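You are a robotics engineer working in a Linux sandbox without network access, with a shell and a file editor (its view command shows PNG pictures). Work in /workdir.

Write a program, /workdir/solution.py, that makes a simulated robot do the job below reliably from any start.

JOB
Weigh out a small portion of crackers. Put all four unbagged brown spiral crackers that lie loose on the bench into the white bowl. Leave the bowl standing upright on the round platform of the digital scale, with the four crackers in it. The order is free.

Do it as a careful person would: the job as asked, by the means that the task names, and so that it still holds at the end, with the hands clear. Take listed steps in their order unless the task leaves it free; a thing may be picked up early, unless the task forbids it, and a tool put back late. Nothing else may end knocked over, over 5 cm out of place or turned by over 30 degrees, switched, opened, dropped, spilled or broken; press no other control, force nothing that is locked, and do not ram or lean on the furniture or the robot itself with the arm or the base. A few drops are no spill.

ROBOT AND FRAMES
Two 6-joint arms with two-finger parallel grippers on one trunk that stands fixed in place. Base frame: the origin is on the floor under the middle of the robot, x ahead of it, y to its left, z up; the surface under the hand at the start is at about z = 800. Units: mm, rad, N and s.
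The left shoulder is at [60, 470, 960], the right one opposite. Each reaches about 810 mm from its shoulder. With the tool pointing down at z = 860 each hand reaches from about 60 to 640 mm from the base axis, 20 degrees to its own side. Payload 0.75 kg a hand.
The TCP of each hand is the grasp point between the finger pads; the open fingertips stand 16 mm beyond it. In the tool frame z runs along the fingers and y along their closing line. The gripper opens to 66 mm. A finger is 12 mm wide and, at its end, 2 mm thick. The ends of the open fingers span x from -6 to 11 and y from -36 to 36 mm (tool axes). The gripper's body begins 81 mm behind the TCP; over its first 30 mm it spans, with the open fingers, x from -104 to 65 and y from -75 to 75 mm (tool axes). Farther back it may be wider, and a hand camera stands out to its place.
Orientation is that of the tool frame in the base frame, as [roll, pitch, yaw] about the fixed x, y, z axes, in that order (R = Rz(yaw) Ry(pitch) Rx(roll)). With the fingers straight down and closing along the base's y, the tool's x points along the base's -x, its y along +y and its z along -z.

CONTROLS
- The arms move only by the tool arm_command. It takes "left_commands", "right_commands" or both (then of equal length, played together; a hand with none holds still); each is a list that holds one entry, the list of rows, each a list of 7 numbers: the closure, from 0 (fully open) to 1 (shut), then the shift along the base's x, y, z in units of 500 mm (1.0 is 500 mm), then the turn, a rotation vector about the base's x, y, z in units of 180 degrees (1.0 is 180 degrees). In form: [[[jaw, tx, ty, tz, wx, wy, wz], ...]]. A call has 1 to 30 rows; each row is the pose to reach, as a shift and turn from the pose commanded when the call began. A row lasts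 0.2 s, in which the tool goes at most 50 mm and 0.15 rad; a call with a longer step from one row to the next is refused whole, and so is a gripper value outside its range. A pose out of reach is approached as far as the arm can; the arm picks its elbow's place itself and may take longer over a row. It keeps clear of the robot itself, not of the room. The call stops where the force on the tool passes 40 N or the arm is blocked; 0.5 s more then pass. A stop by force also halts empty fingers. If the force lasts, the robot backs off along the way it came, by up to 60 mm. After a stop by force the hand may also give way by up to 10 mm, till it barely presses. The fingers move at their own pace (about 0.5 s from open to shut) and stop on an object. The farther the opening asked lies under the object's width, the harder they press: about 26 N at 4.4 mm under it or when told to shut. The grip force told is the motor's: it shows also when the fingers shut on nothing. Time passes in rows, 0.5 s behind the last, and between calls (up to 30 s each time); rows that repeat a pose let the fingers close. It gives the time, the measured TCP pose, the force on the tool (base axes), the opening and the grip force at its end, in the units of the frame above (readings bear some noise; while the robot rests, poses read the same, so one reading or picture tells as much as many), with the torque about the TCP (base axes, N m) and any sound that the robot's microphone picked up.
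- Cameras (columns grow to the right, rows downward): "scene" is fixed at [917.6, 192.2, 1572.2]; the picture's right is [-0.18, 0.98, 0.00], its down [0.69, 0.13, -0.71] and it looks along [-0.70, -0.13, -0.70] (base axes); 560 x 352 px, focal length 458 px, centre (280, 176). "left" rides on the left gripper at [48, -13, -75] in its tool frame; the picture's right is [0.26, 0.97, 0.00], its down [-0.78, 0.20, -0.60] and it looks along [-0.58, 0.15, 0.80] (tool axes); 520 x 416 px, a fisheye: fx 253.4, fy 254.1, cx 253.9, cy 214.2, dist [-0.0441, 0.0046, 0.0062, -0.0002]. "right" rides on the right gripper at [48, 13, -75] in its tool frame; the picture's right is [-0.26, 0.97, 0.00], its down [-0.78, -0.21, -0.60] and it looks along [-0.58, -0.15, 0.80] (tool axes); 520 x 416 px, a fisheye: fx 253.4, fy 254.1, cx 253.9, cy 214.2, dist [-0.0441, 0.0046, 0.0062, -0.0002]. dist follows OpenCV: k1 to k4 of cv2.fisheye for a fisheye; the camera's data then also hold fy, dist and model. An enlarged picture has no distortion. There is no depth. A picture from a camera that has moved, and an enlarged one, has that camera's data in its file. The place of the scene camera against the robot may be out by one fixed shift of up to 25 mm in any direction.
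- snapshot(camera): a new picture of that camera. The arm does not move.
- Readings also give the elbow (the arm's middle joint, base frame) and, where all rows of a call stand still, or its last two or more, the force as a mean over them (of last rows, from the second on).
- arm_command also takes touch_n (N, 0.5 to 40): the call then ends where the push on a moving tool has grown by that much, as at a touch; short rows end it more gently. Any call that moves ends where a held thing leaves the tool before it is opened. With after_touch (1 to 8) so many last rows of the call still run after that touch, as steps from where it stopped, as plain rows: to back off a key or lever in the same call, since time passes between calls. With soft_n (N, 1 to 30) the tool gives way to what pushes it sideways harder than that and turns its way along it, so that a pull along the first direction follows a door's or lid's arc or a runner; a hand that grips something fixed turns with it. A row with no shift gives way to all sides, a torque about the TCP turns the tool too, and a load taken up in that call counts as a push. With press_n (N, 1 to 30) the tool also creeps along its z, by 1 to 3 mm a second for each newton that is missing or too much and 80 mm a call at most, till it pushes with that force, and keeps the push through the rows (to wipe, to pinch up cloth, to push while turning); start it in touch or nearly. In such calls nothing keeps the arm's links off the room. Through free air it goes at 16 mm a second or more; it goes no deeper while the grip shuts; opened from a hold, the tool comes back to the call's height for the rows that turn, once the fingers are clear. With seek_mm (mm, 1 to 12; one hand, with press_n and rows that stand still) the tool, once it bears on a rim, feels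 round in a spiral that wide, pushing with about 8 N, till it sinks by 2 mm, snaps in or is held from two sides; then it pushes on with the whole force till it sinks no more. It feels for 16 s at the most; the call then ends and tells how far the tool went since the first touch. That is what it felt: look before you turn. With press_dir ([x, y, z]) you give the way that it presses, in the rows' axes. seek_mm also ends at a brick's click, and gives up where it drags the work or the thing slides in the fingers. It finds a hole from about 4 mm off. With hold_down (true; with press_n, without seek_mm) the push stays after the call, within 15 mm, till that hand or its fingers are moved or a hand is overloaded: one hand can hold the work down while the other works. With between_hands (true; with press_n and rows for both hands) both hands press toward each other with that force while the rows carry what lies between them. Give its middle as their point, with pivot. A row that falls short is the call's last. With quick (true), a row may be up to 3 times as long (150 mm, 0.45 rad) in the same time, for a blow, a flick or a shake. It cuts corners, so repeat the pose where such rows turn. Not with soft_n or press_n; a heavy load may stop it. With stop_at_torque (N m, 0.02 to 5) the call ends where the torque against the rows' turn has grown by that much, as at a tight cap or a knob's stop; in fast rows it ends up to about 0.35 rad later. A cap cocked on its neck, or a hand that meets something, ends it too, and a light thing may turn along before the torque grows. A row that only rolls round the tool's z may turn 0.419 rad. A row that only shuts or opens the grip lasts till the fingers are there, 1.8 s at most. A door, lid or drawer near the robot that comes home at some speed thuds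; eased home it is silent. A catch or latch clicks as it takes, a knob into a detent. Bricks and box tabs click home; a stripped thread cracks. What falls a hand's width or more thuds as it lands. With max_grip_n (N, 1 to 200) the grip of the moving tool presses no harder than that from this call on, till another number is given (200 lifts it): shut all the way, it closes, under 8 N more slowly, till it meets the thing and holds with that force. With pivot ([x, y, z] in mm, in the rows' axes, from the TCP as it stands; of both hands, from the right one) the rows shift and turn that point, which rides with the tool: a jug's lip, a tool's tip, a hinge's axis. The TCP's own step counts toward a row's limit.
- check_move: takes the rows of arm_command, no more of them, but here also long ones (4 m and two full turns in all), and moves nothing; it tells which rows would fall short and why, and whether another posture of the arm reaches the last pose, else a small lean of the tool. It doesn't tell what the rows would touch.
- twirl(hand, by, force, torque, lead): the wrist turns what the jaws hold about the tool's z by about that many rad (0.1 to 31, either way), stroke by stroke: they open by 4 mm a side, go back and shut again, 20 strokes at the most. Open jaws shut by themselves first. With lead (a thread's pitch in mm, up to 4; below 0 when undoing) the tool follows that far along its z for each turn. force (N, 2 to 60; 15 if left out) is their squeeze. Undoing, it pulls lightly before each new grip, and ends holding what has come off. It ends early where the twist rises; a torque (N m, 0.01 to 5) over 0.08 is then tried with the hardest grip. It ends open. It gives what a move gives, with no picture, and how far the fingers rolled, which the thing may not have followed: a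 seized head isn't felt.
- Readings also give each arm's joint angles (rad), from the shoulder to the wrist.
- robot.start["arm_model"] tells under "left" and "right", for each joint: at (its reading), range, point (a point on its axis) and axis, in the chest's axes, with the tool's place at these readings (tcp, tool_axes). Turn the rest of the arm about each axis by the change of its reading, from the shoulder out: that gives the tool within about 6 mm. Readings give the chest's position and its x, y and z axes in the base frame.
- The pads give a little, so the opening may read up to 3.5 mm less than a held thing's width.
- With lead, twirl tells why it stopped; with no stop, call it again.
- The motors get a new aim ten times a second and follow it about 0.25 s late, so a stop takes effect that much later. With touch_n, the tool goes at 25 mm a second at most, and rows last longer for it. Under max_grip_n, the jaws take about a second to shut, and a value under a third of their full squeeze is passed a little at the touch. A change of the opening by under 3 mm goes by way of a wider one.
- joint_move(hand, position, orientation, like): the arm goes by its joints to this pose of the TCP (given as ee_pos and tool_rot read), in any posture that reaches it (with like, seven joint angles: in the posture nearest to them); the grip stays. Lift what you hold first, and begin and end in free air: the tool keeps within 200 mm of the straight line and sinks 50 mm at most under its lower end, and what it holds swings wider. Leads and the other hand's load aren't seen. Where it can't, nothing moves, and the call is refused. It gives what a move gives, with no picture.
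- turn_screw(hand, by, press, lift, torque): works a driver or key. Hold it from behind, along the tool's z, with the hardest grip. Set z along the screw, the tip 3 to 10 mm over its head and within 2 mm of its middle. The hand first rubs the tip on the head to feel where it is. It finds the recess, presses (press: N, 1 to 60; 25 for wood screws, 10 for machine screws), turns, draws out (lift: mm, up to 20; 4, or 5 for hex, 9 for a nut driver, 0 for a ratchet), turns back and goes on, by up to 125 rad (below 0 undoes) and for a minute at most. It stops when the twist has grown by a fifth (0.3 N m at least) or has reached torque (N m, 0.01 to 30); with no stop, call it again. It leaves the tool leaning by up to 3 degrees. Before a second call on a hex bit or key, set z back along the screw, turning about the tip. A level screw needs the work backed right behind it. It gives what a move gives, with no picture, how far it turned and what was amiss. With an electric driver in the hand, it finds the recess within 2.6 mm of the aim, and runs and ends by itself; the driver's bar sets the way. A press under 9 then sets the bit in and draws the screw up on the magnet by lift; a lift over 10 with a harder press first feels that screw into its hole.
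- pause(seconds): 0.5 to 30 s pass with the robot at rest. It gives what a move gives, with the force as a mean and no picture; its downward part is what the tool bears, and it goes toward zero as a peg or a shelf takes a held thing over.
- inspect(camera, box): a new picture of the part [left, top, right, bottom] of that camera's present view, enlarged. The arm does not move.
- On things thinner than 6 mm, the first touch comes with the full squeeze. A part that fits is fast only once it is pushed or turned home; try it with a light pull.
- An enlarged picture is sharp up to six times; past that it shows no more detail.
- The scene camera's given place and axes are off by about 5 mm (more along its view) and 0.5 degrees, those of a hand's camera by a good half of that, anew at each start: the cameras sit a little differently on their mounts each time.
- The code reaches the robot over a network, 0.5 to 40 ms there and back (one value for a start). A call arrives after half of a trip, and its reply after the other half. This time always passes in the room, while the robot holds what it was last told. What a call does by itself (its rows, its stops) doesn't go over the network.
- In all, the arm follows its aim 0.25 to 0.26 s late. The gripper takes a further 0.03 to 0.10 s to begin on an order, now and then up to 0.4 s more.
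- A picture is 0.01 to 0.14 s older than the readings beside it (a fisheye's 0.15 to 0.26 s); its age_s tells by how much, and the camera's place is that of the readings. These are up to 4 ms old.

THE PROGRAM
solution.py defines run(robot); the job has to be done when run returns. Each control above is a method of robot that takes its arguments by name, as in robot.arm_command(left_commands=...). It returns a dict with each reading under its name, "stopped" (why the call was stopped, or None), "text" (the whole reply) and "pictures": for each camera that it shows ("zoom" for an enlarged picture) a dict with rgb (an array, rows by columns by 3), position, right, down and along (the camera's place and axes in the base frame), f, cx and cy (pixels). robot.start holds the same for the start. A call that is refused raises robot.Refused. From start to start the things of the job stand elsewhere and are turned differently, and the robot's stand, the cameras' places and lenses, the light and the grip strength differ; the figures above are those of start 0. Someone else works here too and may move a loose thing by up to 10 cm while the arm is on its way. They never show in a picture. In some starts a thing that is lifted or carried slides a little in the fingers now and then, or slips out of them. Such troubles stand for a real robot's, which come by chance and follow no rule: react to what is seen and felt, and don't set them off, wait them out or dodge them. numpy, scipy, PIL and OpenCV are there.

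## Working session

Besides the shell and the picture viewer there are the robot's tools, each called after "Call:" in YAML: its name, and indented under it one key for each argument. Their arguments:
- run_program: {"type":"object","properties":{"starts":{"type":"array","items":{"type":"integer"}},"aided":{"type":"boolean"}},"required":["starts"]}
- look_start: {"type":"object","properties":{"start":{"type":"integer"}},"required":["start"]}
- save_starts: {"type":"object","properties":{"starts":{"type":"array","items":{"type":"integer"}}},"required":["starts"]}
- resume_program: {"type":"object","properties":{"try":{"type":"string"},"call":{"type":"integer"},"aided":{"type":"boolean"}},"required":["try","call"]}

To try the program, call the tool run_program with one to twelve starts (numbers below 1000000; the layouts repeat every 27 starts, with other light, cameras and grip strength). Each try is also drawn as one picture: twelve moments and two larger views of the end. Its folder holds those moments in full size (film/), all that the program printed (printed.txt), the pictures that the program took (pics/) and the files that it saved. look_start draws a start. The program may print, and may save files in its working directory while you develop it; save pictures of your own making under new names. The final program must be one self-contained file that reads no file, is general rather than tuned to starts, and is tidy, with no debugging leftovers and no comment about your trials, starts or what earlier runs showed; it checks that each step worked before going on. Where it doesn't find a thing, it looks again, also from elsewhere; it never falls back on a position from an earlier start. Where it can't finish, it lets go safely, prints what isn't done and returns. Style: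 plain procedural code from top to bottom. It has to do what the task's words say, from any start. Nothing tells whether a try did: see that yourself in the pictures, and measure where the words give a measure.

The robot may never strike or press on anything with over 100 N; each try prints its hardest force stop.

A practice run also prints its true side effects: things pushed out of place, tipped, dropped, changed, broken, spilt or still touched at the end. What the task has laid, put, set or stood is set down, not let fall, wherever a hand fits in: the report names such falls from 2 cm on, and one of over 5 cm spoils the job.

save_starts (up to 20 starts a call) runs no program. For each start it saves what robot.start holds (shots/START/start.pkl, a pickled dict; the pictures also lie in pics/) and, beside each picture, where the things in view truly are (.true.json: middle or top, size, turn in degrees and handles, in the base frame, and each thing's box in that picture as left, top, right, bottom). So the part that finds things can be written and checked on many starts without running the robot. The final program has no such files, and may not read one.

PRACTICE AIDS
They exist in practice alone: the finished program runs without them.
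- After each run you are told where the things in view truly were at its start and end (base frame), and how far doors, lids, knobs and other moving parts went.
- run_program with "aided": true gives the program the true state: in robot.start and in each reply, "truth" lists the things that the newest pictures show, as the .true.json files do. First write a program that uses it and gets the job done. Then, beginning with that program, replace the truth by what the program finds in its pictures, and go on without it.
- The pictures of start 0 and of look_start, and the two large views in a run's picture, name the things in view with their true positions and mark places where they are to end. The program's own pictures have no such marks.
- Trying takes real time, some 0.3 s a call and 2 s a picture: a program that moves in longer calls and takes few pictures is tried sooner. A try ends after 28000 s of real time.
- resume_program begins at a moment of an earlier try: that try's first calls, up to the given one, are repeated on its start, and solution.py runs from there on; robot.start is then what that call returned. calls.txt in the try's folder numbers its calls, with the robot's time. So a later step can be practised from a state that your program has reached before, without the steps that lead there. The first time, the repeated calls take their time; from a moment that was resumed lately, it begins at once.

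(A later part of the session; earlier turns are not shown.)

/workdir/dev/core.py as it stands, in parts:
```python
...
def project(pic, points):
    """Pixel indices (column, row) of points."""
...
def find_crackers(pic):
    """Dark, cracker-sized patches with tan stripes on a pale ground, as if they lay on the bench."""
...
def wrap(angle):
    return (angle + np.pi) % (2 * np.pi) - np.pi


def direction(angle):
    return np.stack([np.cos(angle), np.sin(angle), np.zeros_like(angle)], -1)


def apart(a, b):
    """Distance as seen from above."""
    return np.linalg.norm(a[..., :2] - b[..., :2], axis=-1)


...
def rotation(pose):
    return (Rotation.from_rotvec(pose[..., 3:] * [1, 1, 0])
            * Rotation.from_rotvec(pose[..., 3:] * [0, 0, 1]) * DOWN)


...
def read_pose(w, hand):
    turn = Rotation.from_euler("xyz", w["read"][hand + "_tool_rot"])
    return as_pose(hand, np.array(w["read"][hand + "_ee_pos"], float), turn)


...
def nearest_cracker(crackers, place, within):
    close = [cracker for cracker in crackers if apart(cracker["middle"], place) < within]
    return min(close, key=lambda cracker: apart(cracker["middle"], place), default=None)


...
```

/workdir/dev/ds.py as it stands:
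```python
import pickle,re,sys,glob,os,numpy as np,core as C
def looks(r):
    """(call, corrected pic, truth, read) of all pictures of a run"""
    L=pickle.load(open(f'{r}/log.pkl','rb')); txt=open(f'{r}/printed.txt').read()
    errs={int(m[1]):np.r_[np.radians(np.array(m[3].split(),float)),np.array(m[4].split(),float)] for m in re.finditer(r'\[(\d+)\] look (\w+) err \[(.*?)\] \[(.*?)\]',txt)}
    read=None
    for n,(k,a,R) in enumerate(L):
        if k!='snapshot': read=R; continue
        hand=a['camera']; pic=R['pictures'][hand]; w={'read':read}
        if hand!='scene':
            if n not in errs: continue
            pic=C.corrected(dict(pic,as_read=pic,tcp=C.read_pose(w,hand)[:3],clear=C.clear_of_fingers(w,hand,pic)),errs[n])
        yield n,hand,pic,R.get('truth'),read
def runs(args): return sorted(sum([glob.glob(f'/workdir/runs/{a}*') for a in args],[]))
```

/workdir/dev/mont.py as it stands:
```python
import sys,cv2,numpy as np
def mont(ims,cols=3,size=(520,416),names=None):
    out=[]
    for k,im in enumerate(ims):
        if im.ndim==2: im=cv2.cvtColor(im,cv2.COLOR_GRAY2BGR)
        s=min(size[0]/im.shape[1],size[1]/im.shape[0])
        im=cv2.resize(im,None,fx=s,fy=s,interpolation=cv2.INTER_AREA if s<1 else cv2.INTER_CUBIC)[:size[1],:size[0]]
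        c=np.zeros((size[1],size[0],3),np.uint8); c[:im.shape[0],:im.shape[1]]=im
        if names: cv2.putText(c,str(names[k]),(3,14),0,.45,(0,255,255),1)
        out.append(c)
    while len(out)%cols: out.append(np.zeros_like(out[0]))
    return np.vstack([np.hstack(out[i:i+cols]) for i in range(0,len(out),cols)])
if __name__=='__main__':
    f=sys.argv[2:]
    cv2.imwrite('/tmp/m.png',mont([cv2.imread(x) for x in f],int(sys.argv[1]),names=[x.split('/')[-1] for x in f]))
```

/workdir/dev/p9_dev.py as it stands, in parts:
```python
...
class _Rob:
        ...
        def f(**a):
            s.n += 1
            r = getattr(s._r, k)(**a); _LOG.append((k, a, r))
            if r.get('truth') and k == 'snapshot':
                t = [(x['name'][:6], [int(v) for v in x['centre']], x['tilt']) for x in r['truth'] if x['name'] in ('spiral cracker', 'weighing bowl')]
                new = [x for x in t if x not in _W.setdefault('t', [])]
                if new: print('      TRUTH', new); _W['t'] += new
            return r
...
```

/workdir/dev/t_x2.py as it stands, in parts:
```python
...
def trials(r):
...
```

Call:
run_program:
  starts: [3,12,13,20,21,24]
  aided: true

```text
start 3: the program ran to its end; ended at 589 s after 440 calls; force stops 0; side effects: loose cracker on the floor; loose cracker was dropped, not set down; spiral cracker was let fall 77 cm into its place; picture: runs/016_start3/film.png
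truly, at the start (base frame, mm): spiral cracker middle [440.0, -279.0, 802.0], turned -50.0 degrees; weighing bowl middle [330.0, -148.0, 828.0], turned 176.0 degrees; spiral cracker middle [274.0, -313.0, 803.0], turned -21.0 degrees; spiral cracker middle [404.0, -429.0, 803.0], turned 60.0 degrees; spiral cracker middle [387.0, 264.0, 803.0], turned 0.0 degrees; round scale platform middle [480.0, 20.0, 831.0], turned -90.0 degrees; power key middle [380.0, 1.0, 826.0], slid to -0.0 (shut 0.0, open 2.0); tare key middle [380.0, -22.0, 826.0], slid to -0.0 (shut 0.0, open 2.0); digital scale middle [450.0, 20.0, 814.0], turned -90.0 degrees; bucket lid middle [472.0, -622.0, 981.0], turned -90.0 degrees; see-through lid middle [563.0, -441.0, 806.0], turned -42.0 degrees
truly, at the end (base frame, mm): spiral cracker middle [468.0, -350.0, 802.0], turned -37.0 degrees; weighing bowl middle [330.0, -148.0, 828.0], turned 176.0 degrees; spiral cracker middle [150.0, -426.0, 3.0], turned 112.0 degrees; spiral cracker middle [400.0, -440.0, 803.0], turned 47.0 degrees; spiral cracker middle [381.0, 264.0, 803.0], turned 55.0 degrees; round scale platform middle [480.0, 20.0, 831.0], turned -90.0 degrees; bucket lid middle [472.0, -622.0, 981.0], turned -90.0 degrees; round flowered jar middle [469.0, -618.0, 886.0], turned 110.0 degrees; see-through lid middle [563.0, -441.0, 806.0], turned -42.0 degrees
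truly, parts that move: power key slides from 0 (shut) to 2 (open) mm: -0 at the start, -0 to -0 on the way, -0 at the end; tare key slides from 0 (shut) to 2 (open) mm: -0 at the start, -0 to -0 on the way, -0 at the end; left stock cupboard door turns from 0 (shut) to 108 (open) degrees: 0 at the start, 0 to 0 on the way, 0 at the end

start 12: the program ran to its end; ended at 1346 s after 1019 calls; force stops 0; side effects: none; picture: runs/016_start12/film.png
truly, at the start (base frame, mm): spiral cracker middle [399.0, -177.0, 802.0], turned -160.0 degrees; weighing bowl middle [254.0, -52.0, 828.0], turned 172.0 degrees; spiral cracker middle [224.0, -225.0, 803.0], turned -122.0 degrees; spiral cracker middle [322.0, -294.0, 803.0], turned 124.0 degrees; spiral cracker middle [257.0, 311.0, 803.0], turned -57.0 degrees; round scale platform middle [430.0, 120.0, 831.0], turned -90.0 degrees; tare key middle [330.0, 78.0, 826.0], slid to -0.0 (shut 0.0, open 2.0); power key middle [330.0, 101.0, 826.0], slid to -0.0 (shut 0.0, open 2.0); digital scale middle [400.0, 120.0, 814.0], turned -90.0 degrees; see-through lid middle [513.0, -341.0, 806.0], turned -42.0 degrees; bucket lid middle [422.0, -522.0, 981.0], turned -90.0 degrees; cracker crumb middle [595.0, -276.0, 803.0], turned -90.0 degrees; round flowered jar middle [419.0, -518.0, 886.0], turned 110.0 degrees; zip bag bundle middle [647.0, -159.0, 806.0], turned -91.0 degrees; zip bag middle [663.0, -161.0, 813.0]; zip bag middle [669.0, -162.0, 813.0]
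truly, at the end (base frame, mm): spiral cracker middle [406.0, -175.0, 802.0], turned 68.0 degrees; weighing bowl middle [254.0, -52.0, 828.0], turned 172.0 degrees; spiral cracker middle [214.0, -216.0, 803.0], turned 147.0 degrees; spiral cracker middle [328.0, -295.0, 803.0], turned 180.0 degrees; spiral cracker middle [244.0, 288.0, 803.0], turned 66.0 degrees; round scale platform middle [430.0, 120.0, 831.0], turned -90.0 degrees; bucket lid middle [422.0, -522.0, 981.0], turned -90.0 degrees; round flowered jar middle [419.0, -518.0, 886.0], turned 110.0 degrees; see-through lid middle [513.0, -341.0, 806.0], turned -42.0 degrees; power key middle [330.0, 101.0, 826.0], slid to -0.0 (shut 0.0, open 2.0); cheese stick bag middle [552.0, 384.0, 813.0], turned 132.0 degrees; digital scale middle [400.0, 120.0, 814.0], turned -90.0 degrees; tare key middle [330.0, 78.0, 826.0], slid to -0.0 (shut 0.0, open 2.0)
truly, parts that move: tare key slides from 0 (shut) to 2 (open) mm: -0 at the start, -0 to -0 on the way, -0 at the end; power key slides from 0 (shut) to 2 (open) mm: -0 at the start, -0 to -0 on the way, -0 at the end

start 13: the program ran to its end; ended at 1051 s after 808 calls; force stops 0; side effects: none; picture: runs/016_start13/film.png
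truly, at the start (base frame, mm): spiral cracker middle [445.0, -172.0, 802.0], turned 154.0 degrees; weighing bowl middle [341.0, -27.0, 828.0], turned -86.0 degrees; spiral cracker middle [316.0, -176.0, 803.0], turned -167.0 degrees; spiral cracker middle [285.0, -311.0, 803.0], turned 47.0 degrees; spiral cracker middle [456.0, 313.0, 803.0], turned 107.0 degrees; round scale platform middle [480.0, 120.0, 831.0], turned -90.0 degrees; power key middle [380.0, 101.0, 826.0], slid to -0.0 (shut 0.0, open 2.0); tare key middle [380.0, 78.0, 826.0], slid to -0.0 (shut 0.0, open 2.0); digital scale middle [450.0, 120.0, 814.0], turned -90.0 degrees; see-through lid middle [563.0, -341.0, 806.0], turned -42.0 degrees; bucket lid middle [472.0, -522.0, 981.0], turned -90.0 degrees; round flowered jar middle [469.0, -518.0, 886.0], turned 110.0 degrees; label bowl middle [673.0, 193.0, 822.0], turned -90.0 degrees; zip bag bundle middle [697.0, -159.0, 806.0], turned -91.0 degrees; snack label middle [677.0, 191.0, 810.0], turned -112.0 degrees; zip bag middle [713.0, -161.0, 813.0]
truly, at the end (base frame, mm): spiral cracker middle [320.0, -198.0, 802.0], turned 76.0 degrees; weighing bowl middle [341.0, -27.0, 828.0], turned -86.0 degrees; spiral cracker middle [265.0, -180.0, 803.0], turned -79.0 degrees; spiral cracker middle [411.0, -339.0, 803.0], turned 142.0 degrees; spiral cracker middle [461.0, 301.0, 803.0], turned -138.0 degrees; round scale platform middle [480.0, 120.0, 831.0], turned -90.0 degrees; bucket lid middle [472.0, -522.0, 981.0], turned -90.0 degrees; round flowered jar middle [469.0, -518.0, 886.0], turned 110.0 degrees; see-through lid middle [563.0, -341.0, 806.0], turned -42.0 degrees; power key middle [380.0, 101.0, 826.0], slid to -0.0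 (shut 0.0, open 2.0); digital scale middle [450.0, 120.0, 814.0], turned -90.0 degrees; tare key middle [380.0, 78.0, 826.0], slid to -0.0 (shut 0.0, open 2.0); cheese stick bag middle [602.0, 384.0, 813.0], turned 132.0 degrees
truly, parts that move: power key slides from 0 (shut) to 2 (open) mm: -0 at the start, -0 to -0 on the way, -0 at the end; tare key slides from 0 (shut) to 2 (open) mm: -0 at the start, -0 to -0 on the way, -0 at the end; right stock cupboard door turns from 0 (shut) to 108 (open) degrees: 0 at the start, 0 to 0 on the way, 0 at the end; left stock cupboard door turns from 0 (shut) to 108 (open) degrees: 0 at the start, 0 to 0 on the way, 0 at the end; tape roll turns from 0 (shut) to 360 (open) degrees: 0 at the start, 0 to 0 on the way, 0 at the end

start 20: the program ran to its end; ended at 1234 s after 945 calls; force stops 0; side effects: none; picture: runs/016_start20/film.png
truly, at the start (base frame, mm): spiral cracker middle [417.0, -175.0, 802.0], turned 8.0 degrees; weighing bowl middle [346.0, -34.0, 828.0], turned 96.0 degrees; spiral cracker middle [282.0, -207.0, 803.0], turned -69.0 degrees; spiral cracker middle [327.0, -299.0, 803.0], turned 49.0 degrees; spiral cracker middle [371.0, 341.0, 803.0], turned 107.0 degrees; round scale platform middle [430.0, 120.0, 831.0], turned -90.0 degrees; tare key middle [330.0, 78.0, 826.0], slid to -0.0 (shut 0.0, open 2.0); power key middle [330.0, 101.0, 826.0], slid to -0.0 (shut 0.0, open 2.0); digital scale middle [400.0, 120.0, 814.0], turned -90.0 degrees; see-through lid middle [513.0, -341.0, 806.0], turned -42.0 degrees; bucket lid middle [422.0, -522.0, 981.0], turned -90.0 degrees; cracker crumb middle [595.0, -276.0, 803.0], turned -90.0 degrees; round flowered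 jar middle [419.0, -518.0, 886.0], turned 110.0 degrees; zip bag bundle middle [647.0, -159.0, 806.0], turned -91.0 degrees; label bowl middle [623.0, 193.0, 822.0], turned -90.0 degrees; snack label middle [616.0, 197.0, 809.0], turned -80.0 degrees
truly, at the end (base frame, mm): spiral cracker middle [430.0, -187.0, 802.0], turned -84.0 degrees; weighing bowl middle [346.0, -34.0, 828.0], turned 96.0 degrees; spiral cracker middle [301.0, -175.0, 803.0], turned 120.0 degrees; spiral cracker middle [318.0, -324.0, 803.0], turned 61.0 degrees; spiral cracker middle [283.0, 435.0, 803.0], turned 164.0 degrees; round scale platform middle [430.0, 120.0, 831.0], turned -90.0 degrees; bucket lid middle [422.0, -522.0, 981.0], turned -90.0 degrees; round flowered jar middle [419.0, -518.0, 886.0], turned 110.0 degrees; see-through lid middle [516.0, -342.0, 806.0], turned -44.0 degrees; cheese stick bag middle [552.0, 384.0, 813.0], turned 132.0 degrees; power key middle [330.0, 101.0, 826.0], slid to -0.0 (shut 0.0, open 2.0); digital scale middle [400.0, 120.0, 814.0], turned -90.0 degrees; tare key middle [330.0, 78.0, 826.0], slid to -0.0 (shut 0.0, open 2.0)
truly, parts that move: tare key slides from 0 (shut) to 2 (open) mm: -0 at the start, -0 to -0 on the way, -0 at the end; power key slides from 0 (shut) to 2 (open) mm: -0 at the start, -0 to -0 on the way, -0 at the end

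start 21: the program ran to its end; ended at 1186 s after 899 calls; force stops 0; side effects: none; picture: runs/016_start21/film.png
truly, at the start (base frame, mm): spiral cracker middle [375.0, -257.0, 802.0], turned 107.0 degrees; weighing bowl middle [373.0, -48.0, 828.0], turned 2.0 degrees; spiral cracker middle [376.0, -157.0, 803.0], turned -163.0 degrees; spiral cracker middle [278.0, -251.0, 803.0], turned 73.0 degrees; spiral cracker middle [458.0, 396.0, 803.0], turned -74.0 degrees; round scale platform middle [480.0, 120.0, 831.0], turned -90.0 degrees; tare key middle [380.0, 78.0, 826.0], slid to -0.0 (shut 0.0, open 2.0); power key middle [380.0, 101.0, 826.0], slid to -0.0 (shut 0.0, open 2.0); digital scale middle [450.0, 120.0, 814.0], turned -90.0 degrees; see-through lid middle [563.0, -341.0, 806.0], turned -42.0 degrees; bucket lid middle [472.0, -522.0, 981.0], turned -90.0 degrees; round flowered jar middle [469.0, -518.0, 886.0], turned 110.0 degrees; cracker crumb middle [645.0, -276.0, 803.0], turned -90.0 degrees; zip bag bundle middle [697.0, -159.0, 806.0], turned -91.0 degrees; label bowl middle [673.0, 193.0, 822.0], turned -90.0 degrees; snack label middle [677.0, 191.0, 810.0], turned -112.0 degrees
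truly, at the end (base frame, mm): spiral cracker middle [389.0, -261.0, 802.0], turned 99.0 degrees; weighing bowl middle [373.0, -48.0, 828.0], turned 2.0 degrees; spiral cracker middle [376.0, -157.0, 803.0], turned -163.0 degrees; spiral cracker middle [275.0, -254.0, 803.0], turned 65.0 degrees; spiral cracker middle [463.0, 401.0, 803.0], turned -4.0 degrees; round scale platform middle [480.0, 120.0, 831.0], turned -90.0 degrees; bucket lid middle [472.0, -522.0, 981.0], turned -90.0 degrees; round flowered jar middle [469.0, -518.0, 886.0], turned 110.0 degrees; see-through lid middle [563.0, -341.0, 806.0], turned -42.0 degrees; power key middle [380.0, 101.0, 826.0], slid to -0.0 (shut 0.0, open 2.0); tare key middle [380.0, 78.0, 826.0], slid to -0.0 (shut 0.0, open 2.0); digital scale middle [450.0, 120.0, 814.0], turned -90.0 degrees; cheese stick bag middle [602.0, 384.0, 813.0], turned 132.0 degrees
truly, parts that move: tare key slides from 0 (shut) to 2 (open) mm: -0 at the start, -0 to -0 on the way, -0 at the end; power key slides from 0 (shut) to 2 (open) mm: -0 at the start, -0 to -0 on the way, -0 at the end; left stock cupboard door turns from 0 (shut) to 108 (open) degrees: 0 at the start, 0 to 0 on the way, 0 at the end; right stock cupboard door turns from 0 (shut) to 108 (open) degrees: 0 at the start, 0 to 0 on the way, 0 at the end

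start 24: the program ran to its end; ended at 1147 s after 850 calls; force stops 0; side effects: none; picture: runs/016_start24/film.png
truly, at the start (base frame, mm): spiral cracker middle [382.0, -118.0, 802.0], turned 178.0 degrees; weighing bowl middle [343.0, -3.0, 828.0], turned 3.0 degrees; spiral cracker middle [324.0, -206.0, 803.0], turned -117.0 degrees; spiral cracker middle [248.0, -153.0, 803.0], turned 108.0 degrees; spiral cracker middle [248.0, 373.0, 803.0], turned 65.0 degrees; round scale platform middle [430.0, 170.0, 831.0], turned -90.0 degrees; tare key middle [330.0, 128.0, 826.0], slid to -0.0 (shut 0.0, open 2.0); power key middle [330.0, 151.0, 826.0], slid to -0.0 (shut 0.0, open 2.0); digital scale middle [400.0, 170.0, 814.0], turned -90.0 degrees; see-through lid middle [513.0, -291.0, 806.0], turned -42.0 degrees; bucket lid middle [422.0, -472.0, 981.0], turned -90.0 degrees; zip bag bundle middle [647.0, -109.0, 806.0], turned -91.0 degrees; round flowered jar middle [419.0, -468.0, 886.0], turned 110.0 degrees; zip bag middle [663.0, -111.0, 813.0]; zip bag middle [669.0, -112.0, 813.0]; zip bag middle [672.0, -106.0, 812.0]
truly, at the end (base frame, mm): spiral cracker middle [312.0, -61.0, 802.0], turned 45.0 degrees; weighing bowl middle [343.0, -3.0, 828.0], turned 3.0 degrees; spiral cracker middle [338.0, -221.0, 803.0], turned -69.0 degrees; spiral cracker middle [276.0, -159.0, 803.0], turned -99.0 degrees; spiral cracker middle [229.0, 374.0, 803.0], turned -58.0 degrees; round scale platform middle [430.0, 170.0, 831.0], turned -90.0 degrees; bucket lid middle [422.0, -472.0, 981.0], turned -90.0 degrees; round flowered jar middle [419.0, -468.0, 886.0], turned 110.0 degrees; power key middle [330.0, 151.0, 826.0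], slid to -0.0 (shut 0.0, open 2.0); see-through lid middle [513.0, -291.0, 806.0], turned -42.0 degrees; digital scale middle [400.0, 170.0, 814.0], turned -90.0 degrees; tare key middle [330.0, 128.0, 826.0], slid to -0.0 (shut 0.0, open 2.0); cheese stick bag middle [551.0, 434.0, 813.0], turned 132.0 degrees
truly, parts that move: tare key slides from 0 (shut) to 2 (open) mm: -0 at the start, -0 to -0 on the way, -0 at the end; power key slides from 0 (shut) to 2 (open) mm: -0 at the start, -0 to -0 on the way, -0 at the end
```

```bash
cd /workdir/dev; cat > t_x4.py <<'E'
import sys,re,glob,numpy as np
def load(args):
    T=[]
    for r in sorted(sum([glob.glob(f'/workdir/runs/{a}*') for a in args],[])):
        for l in open(r+'/printed.txt'):
            s=l.split()
            if l.startswith('TRIAL') and s[1]!='lost':
                d={k:float(v) for k,v in zip(s[3:-1:2],s[4:-1:2])}; d.update(run=r,n=int(s[1]),hand=s[2],res=s[-1],ok=s[-1]=='OK'); T.append(d)
    return T
def table(T,k,edges,f=None):
    v=np.array([f(t) if f else t.get(k,np.nan) for t in T]); ok=np.array([t['ok'] for t in T])
    print(f'{k:7}',*[f"[{a},{b}) {(~ok[m]).sum()}/{m.sum()} |" for a,b in zip(edges,edges[1:]) for m in [(v>=a)&(v<b)]])
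if __name__=='__main__':
    T=load(sys.argv[1:]); print(len(T),{r:sum(t['res']==r for t in T) for r in('OK','FAIL','STOP')})
    table(T,'to',[-9,0,4,9,100]);table(T,'grip',[0,6,10,15,30]);table(T,'lean',[-12,-7,-2,2,7,12,30]);table(T,'ahead',[-2,2,5,8,12])
    table(T,'roll',[-3,-1.5,-.8,-.3,.3,.8,1.5,3]);table(T,'dyaw',[0,10,20,30,41,91],lambda t:abs(t['dyaw']));table(T,'up',[-1,0,.2,.5,9]);table(T,'touch',[-20,-3,0,3,6,20])
    for r in sorted({t['run'] for t in T}): print(r[-7:],*[''.join(t['res'][0].replace('O','.') for t in T if t['run']==r and t['hand']==h) for h in 'lr'])
E
python3 t_x4.py 016; grep -hE 'Setb|CRASH|STOPPED' ../runs/016*/printed.txt | cut -c1-120 | sed 's/row [0-9]*//' | sort | uniq -c
```

```text
231 {'OK': 106, 'FAIL': 100, 'STOP': 25}
to      [-9,0) 52/86 | [0,4) 39/73 | [4,9) 34/72 | [9,100) 0/0 |
grip    [0,6) 0/0 | [6,10) 43/79 | [10,15) 30/65 | [15,30) 52/87 |
lean    [-12,-7) 22/25 | [-7,-2) 21/52 | [-2,2) 13/47 | [2,7) 27/47 | [7,12) 42/60 | [12,30) 0/0 |
ahead   [-2,2) 26/42 | [2,5) 43/72 | [5,8) 24/53 | [8,12) 32/64 |
roll    [-3,-1.5) 11/16 | [-1.5,-0.8) 15/26 | [-0.8,-0.3) 7/11 | [-0.3,0.3) 38/89 | [0.3,0.8) 8/15 | [0.8,1.5) 20/37 | [1.5,3) 26/37 |
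dyaw    [0,10) 26/57 | [10,20) 35/67 | [20,30) 30/53 | [30,41) 34/54 | [41,91) 0/0 |
up      [-1,0) 17/32 | [0,0.2) 66/124 | [0.2,0.5) 33/61 | [0.5,9) 9/14 |
touch   [-20,-3) 0/2 | [-3,0) 20/38 | [0,3) 71/135 | [3,6) 27/45 | [6,20) 6/10 |
start12 F..S.SF.FS..F ...F..FFFFFFF.SS.FF..F..FFFF...F
start13 FS...S......F. .F..FF.F.F..S.F..F.F..F
start20 .S.F .FFFS.S.FS...FF.FFFFFFFF.FS..F...FF......
start21 ...F...S.F.... ..FFF.FSF.FF.S..FFFFFF.FFF.F
start24 S.FF..FFFFFSF ..FSSSF....FFS.FF..FF..FFF..F
_start3 SFF..FF...SF.S FFFFFF
     12 STOPPED stopped in  (left hand): the held thing left the tool; the commanded pose is now the 
     13 STOPPED stopped in  (right hand): the held thing left the tool; the commanded pose is now the
```

```bash
cd /workdir/dev; cat > t_x4b.py <<'E'
from t_x4 import *
import pickle,core as C
def enrich(T):
    cache={}
    for t in T:
        r=t['run']
        if r not in cache: cache={r:pickle.load(open(r+'/log.pkl','rb'))}
        L=cache[r]; n=t['n']; h={'l':'left','r':'right'}[t['hand']]
        p=C.read_pose({'read':L[n-1][2]},h)
        c0=min([x for x in L[n-1][2]['truth'] if x['name']=='spiral cracker'],key=lambda x:C.apart(np.array(x['centre']),p))
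        t['size']=int(c0['size'][1]); t['rel']=np.degrees(C.wrap(p[5]-np.radians(c0['yaw'])))
        for key,i in (('a',n),('b',n+2)):
            c=[x for x in L[i][2]['truth'] if x['name']=='spiral cracker' and x['size'][:2]==c0['size'][:2]]
            if c: c=c[0]; d=np.array(c['centre'])-c0['centre']; t[key]=(int(d@C.direction(p[5])),int(d@C.direction(p[5]+np.pi/2)),int(d[2]),int(np.degrees(C.wrap(np.radians(c['yaw']-c0['yaw'])))),c['tilt'])
            else: t[key]=(999,0,0,0,0)
        t['mode']='ok' if t['ok'] else 'squirt' if np.hypot(*t['b'][:2])>15 else 'stay'
    return T
if __name__=='__main__':
    T=enrich(load(sys.argv[1:])); pickle.dump(T,open('/tmp/T.pkl','wb'))
    for t in sorted(T,key=lambda t:(t['ok'],t['size'])):
        if abs(t['lean'])<2: print(t['run'][-2:],t['n'],t['hand'],t['size'],*[f"{k} {t.get(k,np.nan):.{d}f}" for k,d in(('to',0),('grip',0),('ahead',0),('roll',1),('rel',0),('side',1),('dz',1),('w',0),('gap',1))],t['a'],t['b'][4],t['res'])
    for m in('squirt','stay'):
        print(m); U=[dict(t,ok=t['mode']!=m) for t in T]
        table(U,'to',[-9,0,4,9]);table(U,'grip',[6,10,15,30]);table(U,'lean',[-12,-7,-2,2,7,12]);table(U,'ahead',[-2,2,5,8,12]);table(U,'size',[37,38,41,42,45])
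        table(U,'roll',[-3,-.8,.8,3]);table(U,'dyaw',[0,10,20,30,41],lambda t:abs(t['dyaw']))
    print(sorted((int(np.hypot(*t['b'][:2])),int(t['grip'])) for t in T if t['mode']=='squirt'))
E
python3 t_x4b.py 016
```

```text
24 773 l 40 to 6 grip 8 ahead 9 roll 0.2 rel -8 side -4.8 dz -0.7 w 40 gap 55.4 (0, 0, 0, 0, 0) 0 FAIL
12 473 r 41 to -2 grip 18 ahead 9 roll 0.1 rel -177 side 1.2 dz -0.1 w 41 gap 0.0 (-72, 13, 0, -113, 0) 0 FAIL
12 540 r 41 to 2 grip 18 ahead 1 roll 1.2 rel -46 side 0.0 dz 0.3 w 47 gap 0.0 (-54, -26, 0, 6, 0) 0 FAIL
13 499 r 41 to 6 grip 18 ahead 4 roll -1.4 rel 148 side 1.5 dz -0.5 w 44 gap 0.0 (-132, 21, 0, -155, 0) 0 FAIL
20 604 r 41 to -2 grip 12 ahead 11 roll 1.4 rel 15 side 0.8 dz -0.1 w 43 gap 0.0 (-43, 10, 0, -27, 0) 0 FAIL
20 697 r 41 to 6 grip 18 ahead 3 roll -2.1 rel -157 side -1.1 dz 2.2 w 44 gap 33.3 (-2, -10, 2, -2, 5) 0 FAIL
21 396 r 41 to 2 grip 8 ahead -1 roll -0.4 rel 31 side 0.7 dz 2.2 w 43 gap 0.7 (0, -5, 0, 0, 0) 0 FAIL
21 474 r 41 to -2 grip 8 ahead 9 roll -1.0 rel 23 side 0.0 dz 0.5 w 44 gap 0.0 (0, -3, 0, 0, 0) 0 FAIL
20 313 r 44 to -2 grip 18 ahead -0 roll 1.5 rel -20 side 1.4 dz 3.3 w 45 gap 0.0 (1, 3, 0, -17, 0) 0 FAIL
21 254 r 44 to 2 grip 18 ahead 7 roll 1.5 rel -3 side -0.6 dz 1.9 w 41 gap 32.8 (1, 4, 1, 2, 3) 0 FAIL
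24 77 r 44 to 6 grip 18 ahead 2 roll -0.3 rel 3 side 1.0 dz -0.1 w 44 gap 0.0 (-32, 0, 0, 54, 0) 0 FAIL
24 148 r 44 to 6 grip 18 ahead 1 roll 0.0 rel -176 side 0.2 dz 0.4 w 45 gap 0.0 (41, -6, 0, 11, 0) 0 FAIL
24 268 r 44 to 2 grip 12 ahead 1 roll -1.2 rel -145 side -0.5 dz 0.6 w 47 gap 43.6 (1, -4, 0, 0, 2) 0 FAIL
12 76 r 37 to -2 grip 12 ahead 0 roll -1.4 rel -173 side 0.2 dz 0.7 w 37 gap 31.8 (-18, -6, 0, 18, 0) 0 OK
12 160 r 37 to -2 grip 18 ahead 5 roll 0.7 rel 140 side 0.1 dz 0.0 w 41 gap 32.2 (-12, 0, 0, -29, 0) 0 OK
13 206 r 37 to 2 grip 8 ahead 6 roll 0.2 rel -166 side 0.2 dz -0.1 w 37 gap 33.7 (-16, 0, 0, 29, 0) 0 OK
13 245 r 37 to 6 grip 12 ahead 9 roll 1.4 rel 147 side -1.0 dz 0.0 w 41 gap 34.5 (1, 0, 1, -22, 2) 2 OK
13 411 r 37 to 6 grip 18 ahead 5 roll -0.1 rel 146 side -1.9 dz -0.5 w 42 gap 33.2 (-13, -1, 0, -27, 1) 1 OK
20 170 r 37 to -2 grip 8 ahead 8 roll -0.0 rel -12 side -0.1 dz 0.2 w 37 gap 34.8 (6, -2, 1, -2, 0) 0 OK
20 228 r 37 to 6 grip 18 ahead 10 roll -0.1 rel -10 side -0.2 dz -0.2 w 37 gap 34.6 (4, -2, 0, -4, 1) 1 OK
24 387 r 37 to -2 grip 8 ahead 0 roll 0.1 rel 169 side 0.3 dz -0.0 w 38 gap 35.2 (0, -2, 0, 2, 0) 0 OK
12 861 l 40 to 2 grip 18 ahead 8 roll -0.4 rel 13 side 0.1 dz 0.1 w 38 gap 34.6 (-7, 0, 0, 18, 0) 0 OK
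12 917 l 40 to 2 grip 8 ahead 10 roll 0.2 rel -177 side 1.8 dz 0.0 w 39 gap 38.1 (3, 2, 0, 9, 0) 0 OK
12 973 l 40 to 2 grip 18 ahead 11 roll 0.2 rel 175 side 0.1 dz 0.1 w 41 gap 37.8 (0, -1, 0, 0, 0) 0 OK
13 558 l 40 to 6 grip 8 ahead 7 roll 1.3 rel 178 side -0.1 dz -0.3 w 40 gap 38.1 (0, 1, 0, 0, 0) 0 OK
13 644 l 40 to -2 grip 12 ahead 9 roll -0.1 rel 176 side -0.1 dz 0.0 w 40 gap 38.2 (-2, 1, 1, -4, 0) 1 OK
13 798 l 40 to -2 grip 8 ahead 4 roll 1.8 rel -21 side 0.5 dz 0.2 w 43 gap 37.9 (0, -4, 0, -8, 0) 0 OK
20 877 l 40 to 6 grip 8 ahead 6 roll 0.5 rel -153 side 0.5 dz 0.4 w 43 gap 41.4 (0, 2, 0, 2, 0) 3 OK
20 916 l 40 to 2 grip 8 ahead 10 roll 0.3 rel -155 side -0.8 dz 0.2 w 43 gap 40.8 (0, 2, 0, 0, 0) 0 OK
21 701 l 40 to 6 grip 12 ahead 6 roll 0.2 rel 30 side -0.9 dz -0.2 w 45 gap 43.6 (-1, -1, 0, 6, 0) 0 OK
24 718 l 40 to -2 grip 8 ahead 2 roll 1.2 rel 171 side -0.2 dz -0.1 w 40 gap 35.6 (9, 5, 0, 9, 1) 1 OK
t3 229 l 40 to 2 grip 12 ahead 10 roll 0.1 rel 18 side 0.5 dz 0.1 w 40 gap 33.5 (-7, 1, 0, 18, 0) 0 OK
12 560 r 41 to 6 grip 12 ahead 7 roll 1.8 rel -2 side -0.8 dz -0.6 w 40 gap 39.2 (-3, 0, 1, 8, 3) 3 OK
13 457 r 41 to 2 grip 12 ahead 3 roll -0.3 rel 172 side -0.7 dz -0.3 w 41 gap 38.9 (0, 0, 0, 0, 1) 1 OK
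13 478 r 41 to 6 grip 12 ahead 6 roll 1.3 rel 151 side -0.2 dz -0.4 w 45 gap 39.8 (5, -1, 0, -13, 0) 1 OK
20 561 r 41 to 2 grip 18 ahead -0 roll 0.3 rel -16 side -0.6 dz 0.1 w 41 gap 39.0 (0, -2, 1, -4, 1) 1 OK
20 582 r 41 to 2 grip 8 ahead 2 roll 0.1 rel 14 side 0.8 dz -0.3 w 43 gap 42.0 (0, 0, 0, 0, 0) 1 OK
20 651 r 41 to 2 grip 8 ahead 7 roll 1.3 rel 25 side 0.6 dz -0.0 w 44 gap 42.1 (0, 0, 0, 0, 0) 0 OK
20 740 r 41 to 2 grip 18 ahead 5 roll -0.7 rel 169 side 0.3 dz 0.1 w 41 gap 36.9 (0, -5, 0, 0, 0) 0 OK
20 786 r 41 to -2 grip 12 ahead 4 roll -1.4 rel 159 side -0.3 dz 0.4 w 46 gap 37.6 (-3, -3, 2, -20, 3) 3 OK
21 331 r 41 to 6 grip 18 ahead 7 roll 1.3 rel 30 side 0.1 dz 0.0 w 44 gap 42.1 (-1, 1, 0, 4, 0) 0 OK
21 353 r 41 to 2 grip 8 ahead 3 roll -0.5 rel -9 side -0.1 dz 0.1 w 42 gap 38.5 (1, 0, 1, 4, 1) 1 OK
20 332 r 44 to 6 grip 8 ahead 8 roll 0.0 rel 12 side 0.0 dz -0.6 w 43 gap 38.1 (-9, 0, 0, 20, 0) 0 OK
21 57 r 44 to 2 grip 12 ahead 1 roll -0.1 rel 14 side 0.0 dz 0.0 w 45 gap 44.6 (0, 0, 0, 0, 0) 0 OK
21 214 r 44 to -2 grip 8 ahead 6 roll -1.4 rel 6 side -0.6 dz 0.3 w 45 gap 38.9 (-10, -1, 0, 20, 0) 0 OK
24 165 r 44 to -2 grip 8 ahead 7 roll 0.2 rel 171 side -0.3 dz 0.3 w 44 gap 41.6 (0, -2, 0, 0, 0) 0 OK
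24 207 r 44 to 6 grip 8 ahead 7 roll -0.1 rel -180 side 2.0 dz -0.4 w 44 gap 42.7 (0, 1, 0, 0, 0) 0 OK
squirt
to      [-9,0) 15/86 | [0,4) 12/73 | [4,9) 8/72 |
grip    [6,10) 10/79 | [10,15) 6/65 | [15,30) 19/87 |
lean    [-12,-7) 3/25 | [-7,-2) 5/52 | [-2,2) 6/47 | [2,7) 10/47 | [7,12) 11/60 |
ahead   [-2,2) 5/42 | [2,5) 10/72 | [5,8) 3/53 | [8,12) 17/64 |
size    [37,38) 9/51 | [38,41) 11/72 | [41,42) 9/49 | [42,45) 6/59 |
roll    [-3,-0.8) 5/42 | [-0.8,0.8) 20/115 | [0.8,3) 10/74 |
dyaw    [0,10) 4/57 | [10,20) 7/67 | [20,30) 9/53 | [30,41) 15/54 |
stay
to      [-9,0) 37/86 | [0,4) 27/73 | [4,9) 26/72 |
grip    [6,10) 33/79 | [10,15) 24/65 | [15,30) 33/87 |
lean    [-12,-7) 19/25 | [-7,-2) 16/52 | [-2,2) 7/47 | [2,7) 17/47 | [7,12) 31/60 |
ahead   [-2,2) 21/42 | [2,5) 33/72 | [5,8) 21/53 | [8,12) 15/64 |
size    [37,38) 16/51 | [38,41) 23/72 | [41,42) 16/49 | [42,45) 35/59 |
roll    [-3,-0.8) 21/42 | [-0.8,0.8) 33/115 | [0.8,3) 36/74 |
dyaw    [0,10) 22/57 | [10,20) 28/67 | [20,30) 21/53 | [30,41) 19/54 |
[(17, 18), (19, 8), (21, 8), (23, 18), (23, 18), (24, 8), (24, 18), (26, 8), (26, 8), (28, 8), (30, 18), (32, 8), (32, 18), (32, 18), (37, 12), (38, 18), (41, 12), (41, 18), (42, 12), (42, 18), (42, 18), (44, 12), (45, 12), (51, 18), (55, 18), (59, 18), (62, 18), (64, 8), (73, 18), (90, 12), (98, 8), (130, 8), (133, 18), (135, 18), (151, 18)]
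```

```bash
cd /workdir/dev; cat > t_pad.py <<'E'
from t_x2 import *
from scipy import ndimage
def outline(t,k=3.0,h=48):
    pose=t['pose']; c=pose[:3]+C.rotation(pose).apply([0,0,16]); f=C.direction(pose[5]); s=C.direction(pose[5]+np.pi/2)
    a=(np.arange(int(2*h*k))/k-h); P=c+a[:,None,None]*f+a[None,:,None]*s; P[...,2]=803
    im=cv2.remap(t['pic']['rgb'].astype(np.float32),C.project(t['pic'],P).astype(np.float32),None,cv2.INTER_LINEAR)
    cr=C.nearest_cracker(C.find_crackers(t['pic']),c,40)
    if cr is None: return None
    return np.c_[(cr['points']-c)@f,(cr['points']-c)@s]
def gather(r):
    L=pickle.load(open(r+'/log.pkl','rb')); out=[]
    for t in trials(r):
        n=t['n']; h={'l':'left','r':'right'}[t['m'][2]]
        get=lambda i:[x for x in L[i][2].get('truth',[]) if x['name']=='spiral cracker' and tuple(x['size'][:2])==t['size'][:2]]
        if not get(n) or not get(n-1): continue
        c0,c=get(n-1)[0],get(n)[0]; d=np.array(c['centre'])-c0['centre']; y=t['pose'][5]
        pts=outline(t)
        if pts is None: continue
        out.append(dict(run=r,n=n,hand=h,pts=pts,ok=t['ok'],lean=float(t['m'][5]),grip=float(t['m'][4]),gap=L[n][2][h+'_finger_gap'],ds=d@C.direction(y),dyaw=C.wrap(np.radians(c['yaw']-c0['yaw'])),size=t['size'][1],line=t['line'],rel=C.wrap(y-np.radians(c0['yaw'])),tilt=c['tilt']))
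    return out
if __name__=='__main__':
    from multiprocessing import Pool
    pickle.dump(sum(Pool(2).map(gather,runs(sys.argv[2:])),[]),open(sys.argv[1],'wb'))
E
python3 t_pad.py /tmp/G.pkl 013 016; cat > t_pad2.py <<'E'
import pickle,numpy as np
G=[g for g in pickle.load(open('/tmp/G.pkl','rb')) if g['ok'] and abs(g['lean'])<6]
print(len(G))
def final(g):
    p=g['pts']; m=p.mean(0); a=g['dyaw']; R=np.array([[np.cos(a),-np.sin(a)],[np.sin(a),np.cos(a)]])
    return (p-m)@R.T+m+[g['ds'],0]
F=[final(g) for g in G]; gap=np.array([g['gap'] for g in G])
for back in range(-14,1,2):
    row=[]
    for front in range(-2,13,2):
        if front<=back: row.append('   -   '); continue
        w=np.array([np.ptp(p[(p[:,0]>back)&(p[:,0]<front),1]) for p in F]); r=gap-w
        row.append(f"{np.mean(abs(r-np.median(r))):.2f}/{np.median(r):.1f}")
    print(back,*row)
print('centre',np.percentile([g['pts'].mean(0)[0] for g in G],[10,50,90]), np.percentile([g['pts'].mean(0)[1] for g in G],[2,10,50,90,98]))
E
python3 t_pad2.py
```

```text
132
-14 1.87/-2.0 1.66/-2.1 1.55/-2.4 1.54/-2.6 1.56/-2.7 1.58/-2.9 1.65/-2.9 1.70/-2.9
-12 1.88/-1.9 1.69/-2.1 1.58/-2.3 1.58/-2.5 1.61/-2.6 1.65/-2.7 1.72/-2.8 1.77/-2.8
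-10 1.87/-1.6 1.70/-1.8 1.64/-2.1 1.65/-2.2 1.70/-2.4 1.75/-2.5 1.82/-2.5 1.87/-2.5
-8 1.94/-1.0 1.84/-1.5 1.81/-1.9 1.84/-2.0 1.90/-2.1 1.96/-2.2 2.04/-2.3 2.09/-2.4
-6 2.10/-0.4 2.03/-1.1 2.04/-1.3 2.10/-1.4 2.19/-1.5 2.27/-1.6 2.36/-1.8 2.42/-1.8
-4 2.30/-0.1 2.29/-0.5 2.35/-0.7 2.44/-0.8 2.56/-1.1 2.66/-1.2 2.74/-1.2 2.80/-1.2
-2    -    2.66/0.0 2.76/-0.3 2.86/-0.4 3.00/-0.5 3.10/-0.5 3.19/-0.6 3.25/-0.6
0    -       -    3.17/0.7 3.34/0.5 3.49/0.5 3.59/0.5 3.69/0.5 3.75/0.5
centre [-9.68677085 -4.48005137  0.9211785 ] [-3.40058169 -2.17246006 -0.16391371  1.48946595  2.71157022]
```

```bash
cd /workdir/dev; sed -i "s/ds=d@C.direction(y),/ds=d@C.direction(y),dy=d@C.direction(y+np.pi\/2)-(np.array(L[n][2][h+'_ee_pos'])-L[n-1][2][h+'_ee_pos'])@C.direction(y+np.pi\/2),/" t_pad.py; python3 t_pad.py /tmp/G.pkl 013 016; cat > t_pad3.py <<'E'
import pickle,numpy as np,cv2,sys
from mont import mont
G=[g for g in pickle.load(open(sys.argv[1],'rb')) if abs(g['lean'])<float(sys.argv[2])]
rot=lambda a:np.array([[np.cos(a),-np.sin(a)],[np.sin(a),np.cos(a)]])
ims=[];k=6.5;h=36
for mode in (0,1):
  for size in (37,40,41,44):
    acc=np.zeros((int(2*h*k),)*2); GG=[g for g in G if g['size']==size]
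    for g in GG:
        m=g['pts'].mean(0); p=(g['pts']-m)@rot(g['rel']).T; a=np.zeros_like(acc); q=np.clip(((p+h)*k).astype(int),0,len(a)-1); a[q[:,1],q[:,0]]=1
        acc+=cv2.morphologyEx(a,cv2.MORPH_CLOSE,np.ones((11,11)))
    im=np.repeat((255-120*acc/len(GG))[...,None],3,2).astype(np.uint8)
    for g in GG:
        m=g['pts'].mean(0)
        if mode==0 and g['ok']:
            for sd in (-1,1):
                seg=np.array([[-11,sd*g['gap']/2],[6,sd*g['gap']/2]])
                seg=(seg-m-[g['ds'],g['dy']])@rot(g['rel']-g['dyaw']).T; q=((seg+h)*k).astype(int)
                cv2.line(im,q[0],q[1],(0,120,0),1,cv2.LINE_AA); cv2.circle(im,q[0],2,(255,0,0),-1)
        if mode==1:
            seg=(np.array([[-2.5,-30],[-2.5,30]])-m)@rot(g['rel']).T; q=((seg+h)*k).astype(int)
            mv=abs(g['ds'])>5 or abs(g['dyaw'])>.2
            cv2.line(im,q[0],q[1],{(1,0):(0,170,0),(1,1):(0,200,230),(0,1):(0,0,255),(0,0):(255,0,0)}[g['ok'],mv],1,cv2.LINE_AA)
    ims.append(im)
cv2.imwrite('/tmp/m.png',mont(ims,4,(468,468)))
E
python3 t_pad3.py /tmp/G.pkl 6
```

```text
(no output)
```

View /tmp/m.png

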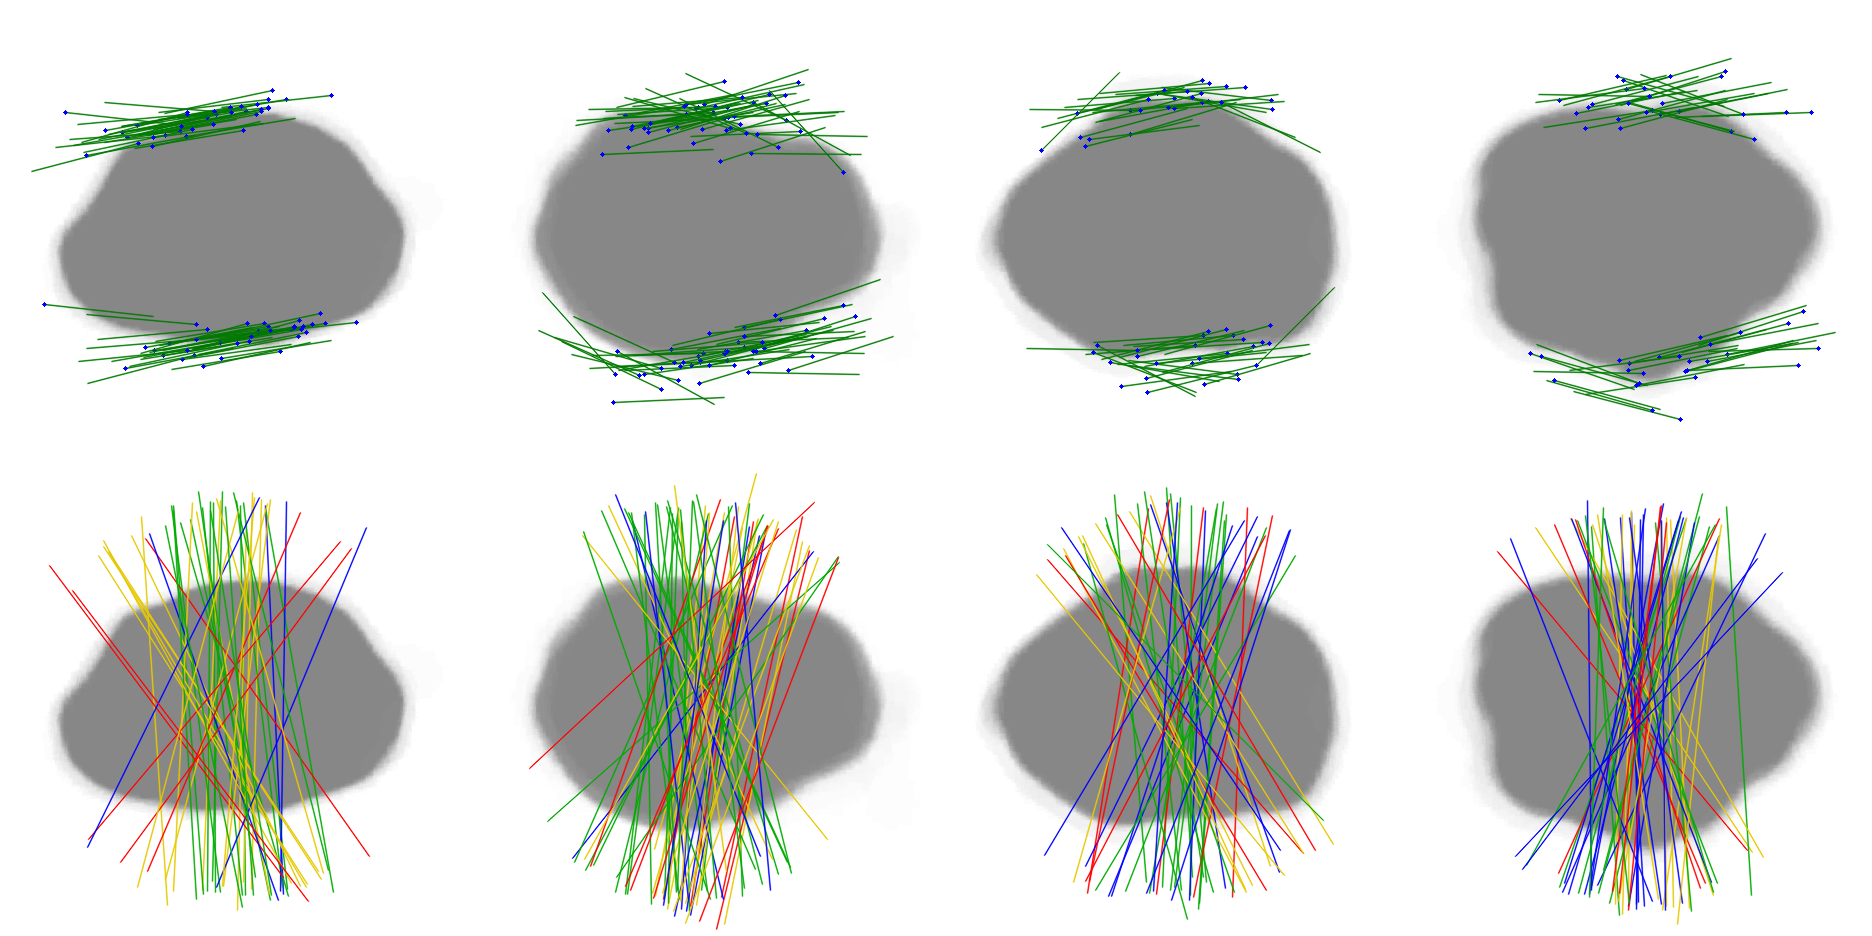

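```bash
cd /workdir/dev; cat common.py; cat > t_tip.py <<'E'
from common import *
import core as C,cv2
from mont import mont
ims=[];names=[]
for s in range(12):
    st=load(s)
    for h in C.SIDE:
        pic=st['pictures'][h]; pose=C.read_pose({'read':st},h); R=C.rotation(pose)
        k=4; x=np.arange(-22,22,1/k); y=np.arange(-50,50,1/k)
        P=np.stack(np.broadcast_arrays(-x[:,None],y[None],16.),-1)
        im=cv2.remap(pic['rgb'],C.project(pic,pose[:3]+P@R.as_matrix().T).astype(np.float32),None,cv2.INTER_CUBIC)[...,::-1]
        im=(255*(im/255.)**.6).astype(np.uint8).copy()
        for yy in(-33,33):
            for xx in (-6,0,6): cv2.circle(im,(int((yy+50)*k),int((22-xx)*k)),1,(0,0,255),-1)
        ims.append(im);names.append(f'{s}{h}')
cv2.imwrite('/tmp/m.png',mont(ims,4,(400,176),names))
E
python3 t_tip.py
```

```text
import pickle, json, numpy as np, cv2
def load(s):
    return pickle.load(open(f'/workdir/shots/{s}/start.pkl','rb'))
def truth(s):
    out=[];seen=set()
    for c in ('scene','right','left'):
        for t in json.load(open(f'/workdir/shots/{s}/pics/000_{c}.true.json'))['things']:
            k=(t['name'],tuple(t['centre']))
            if k not in seen: seen.add(k); out.append(t)
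    return out
```

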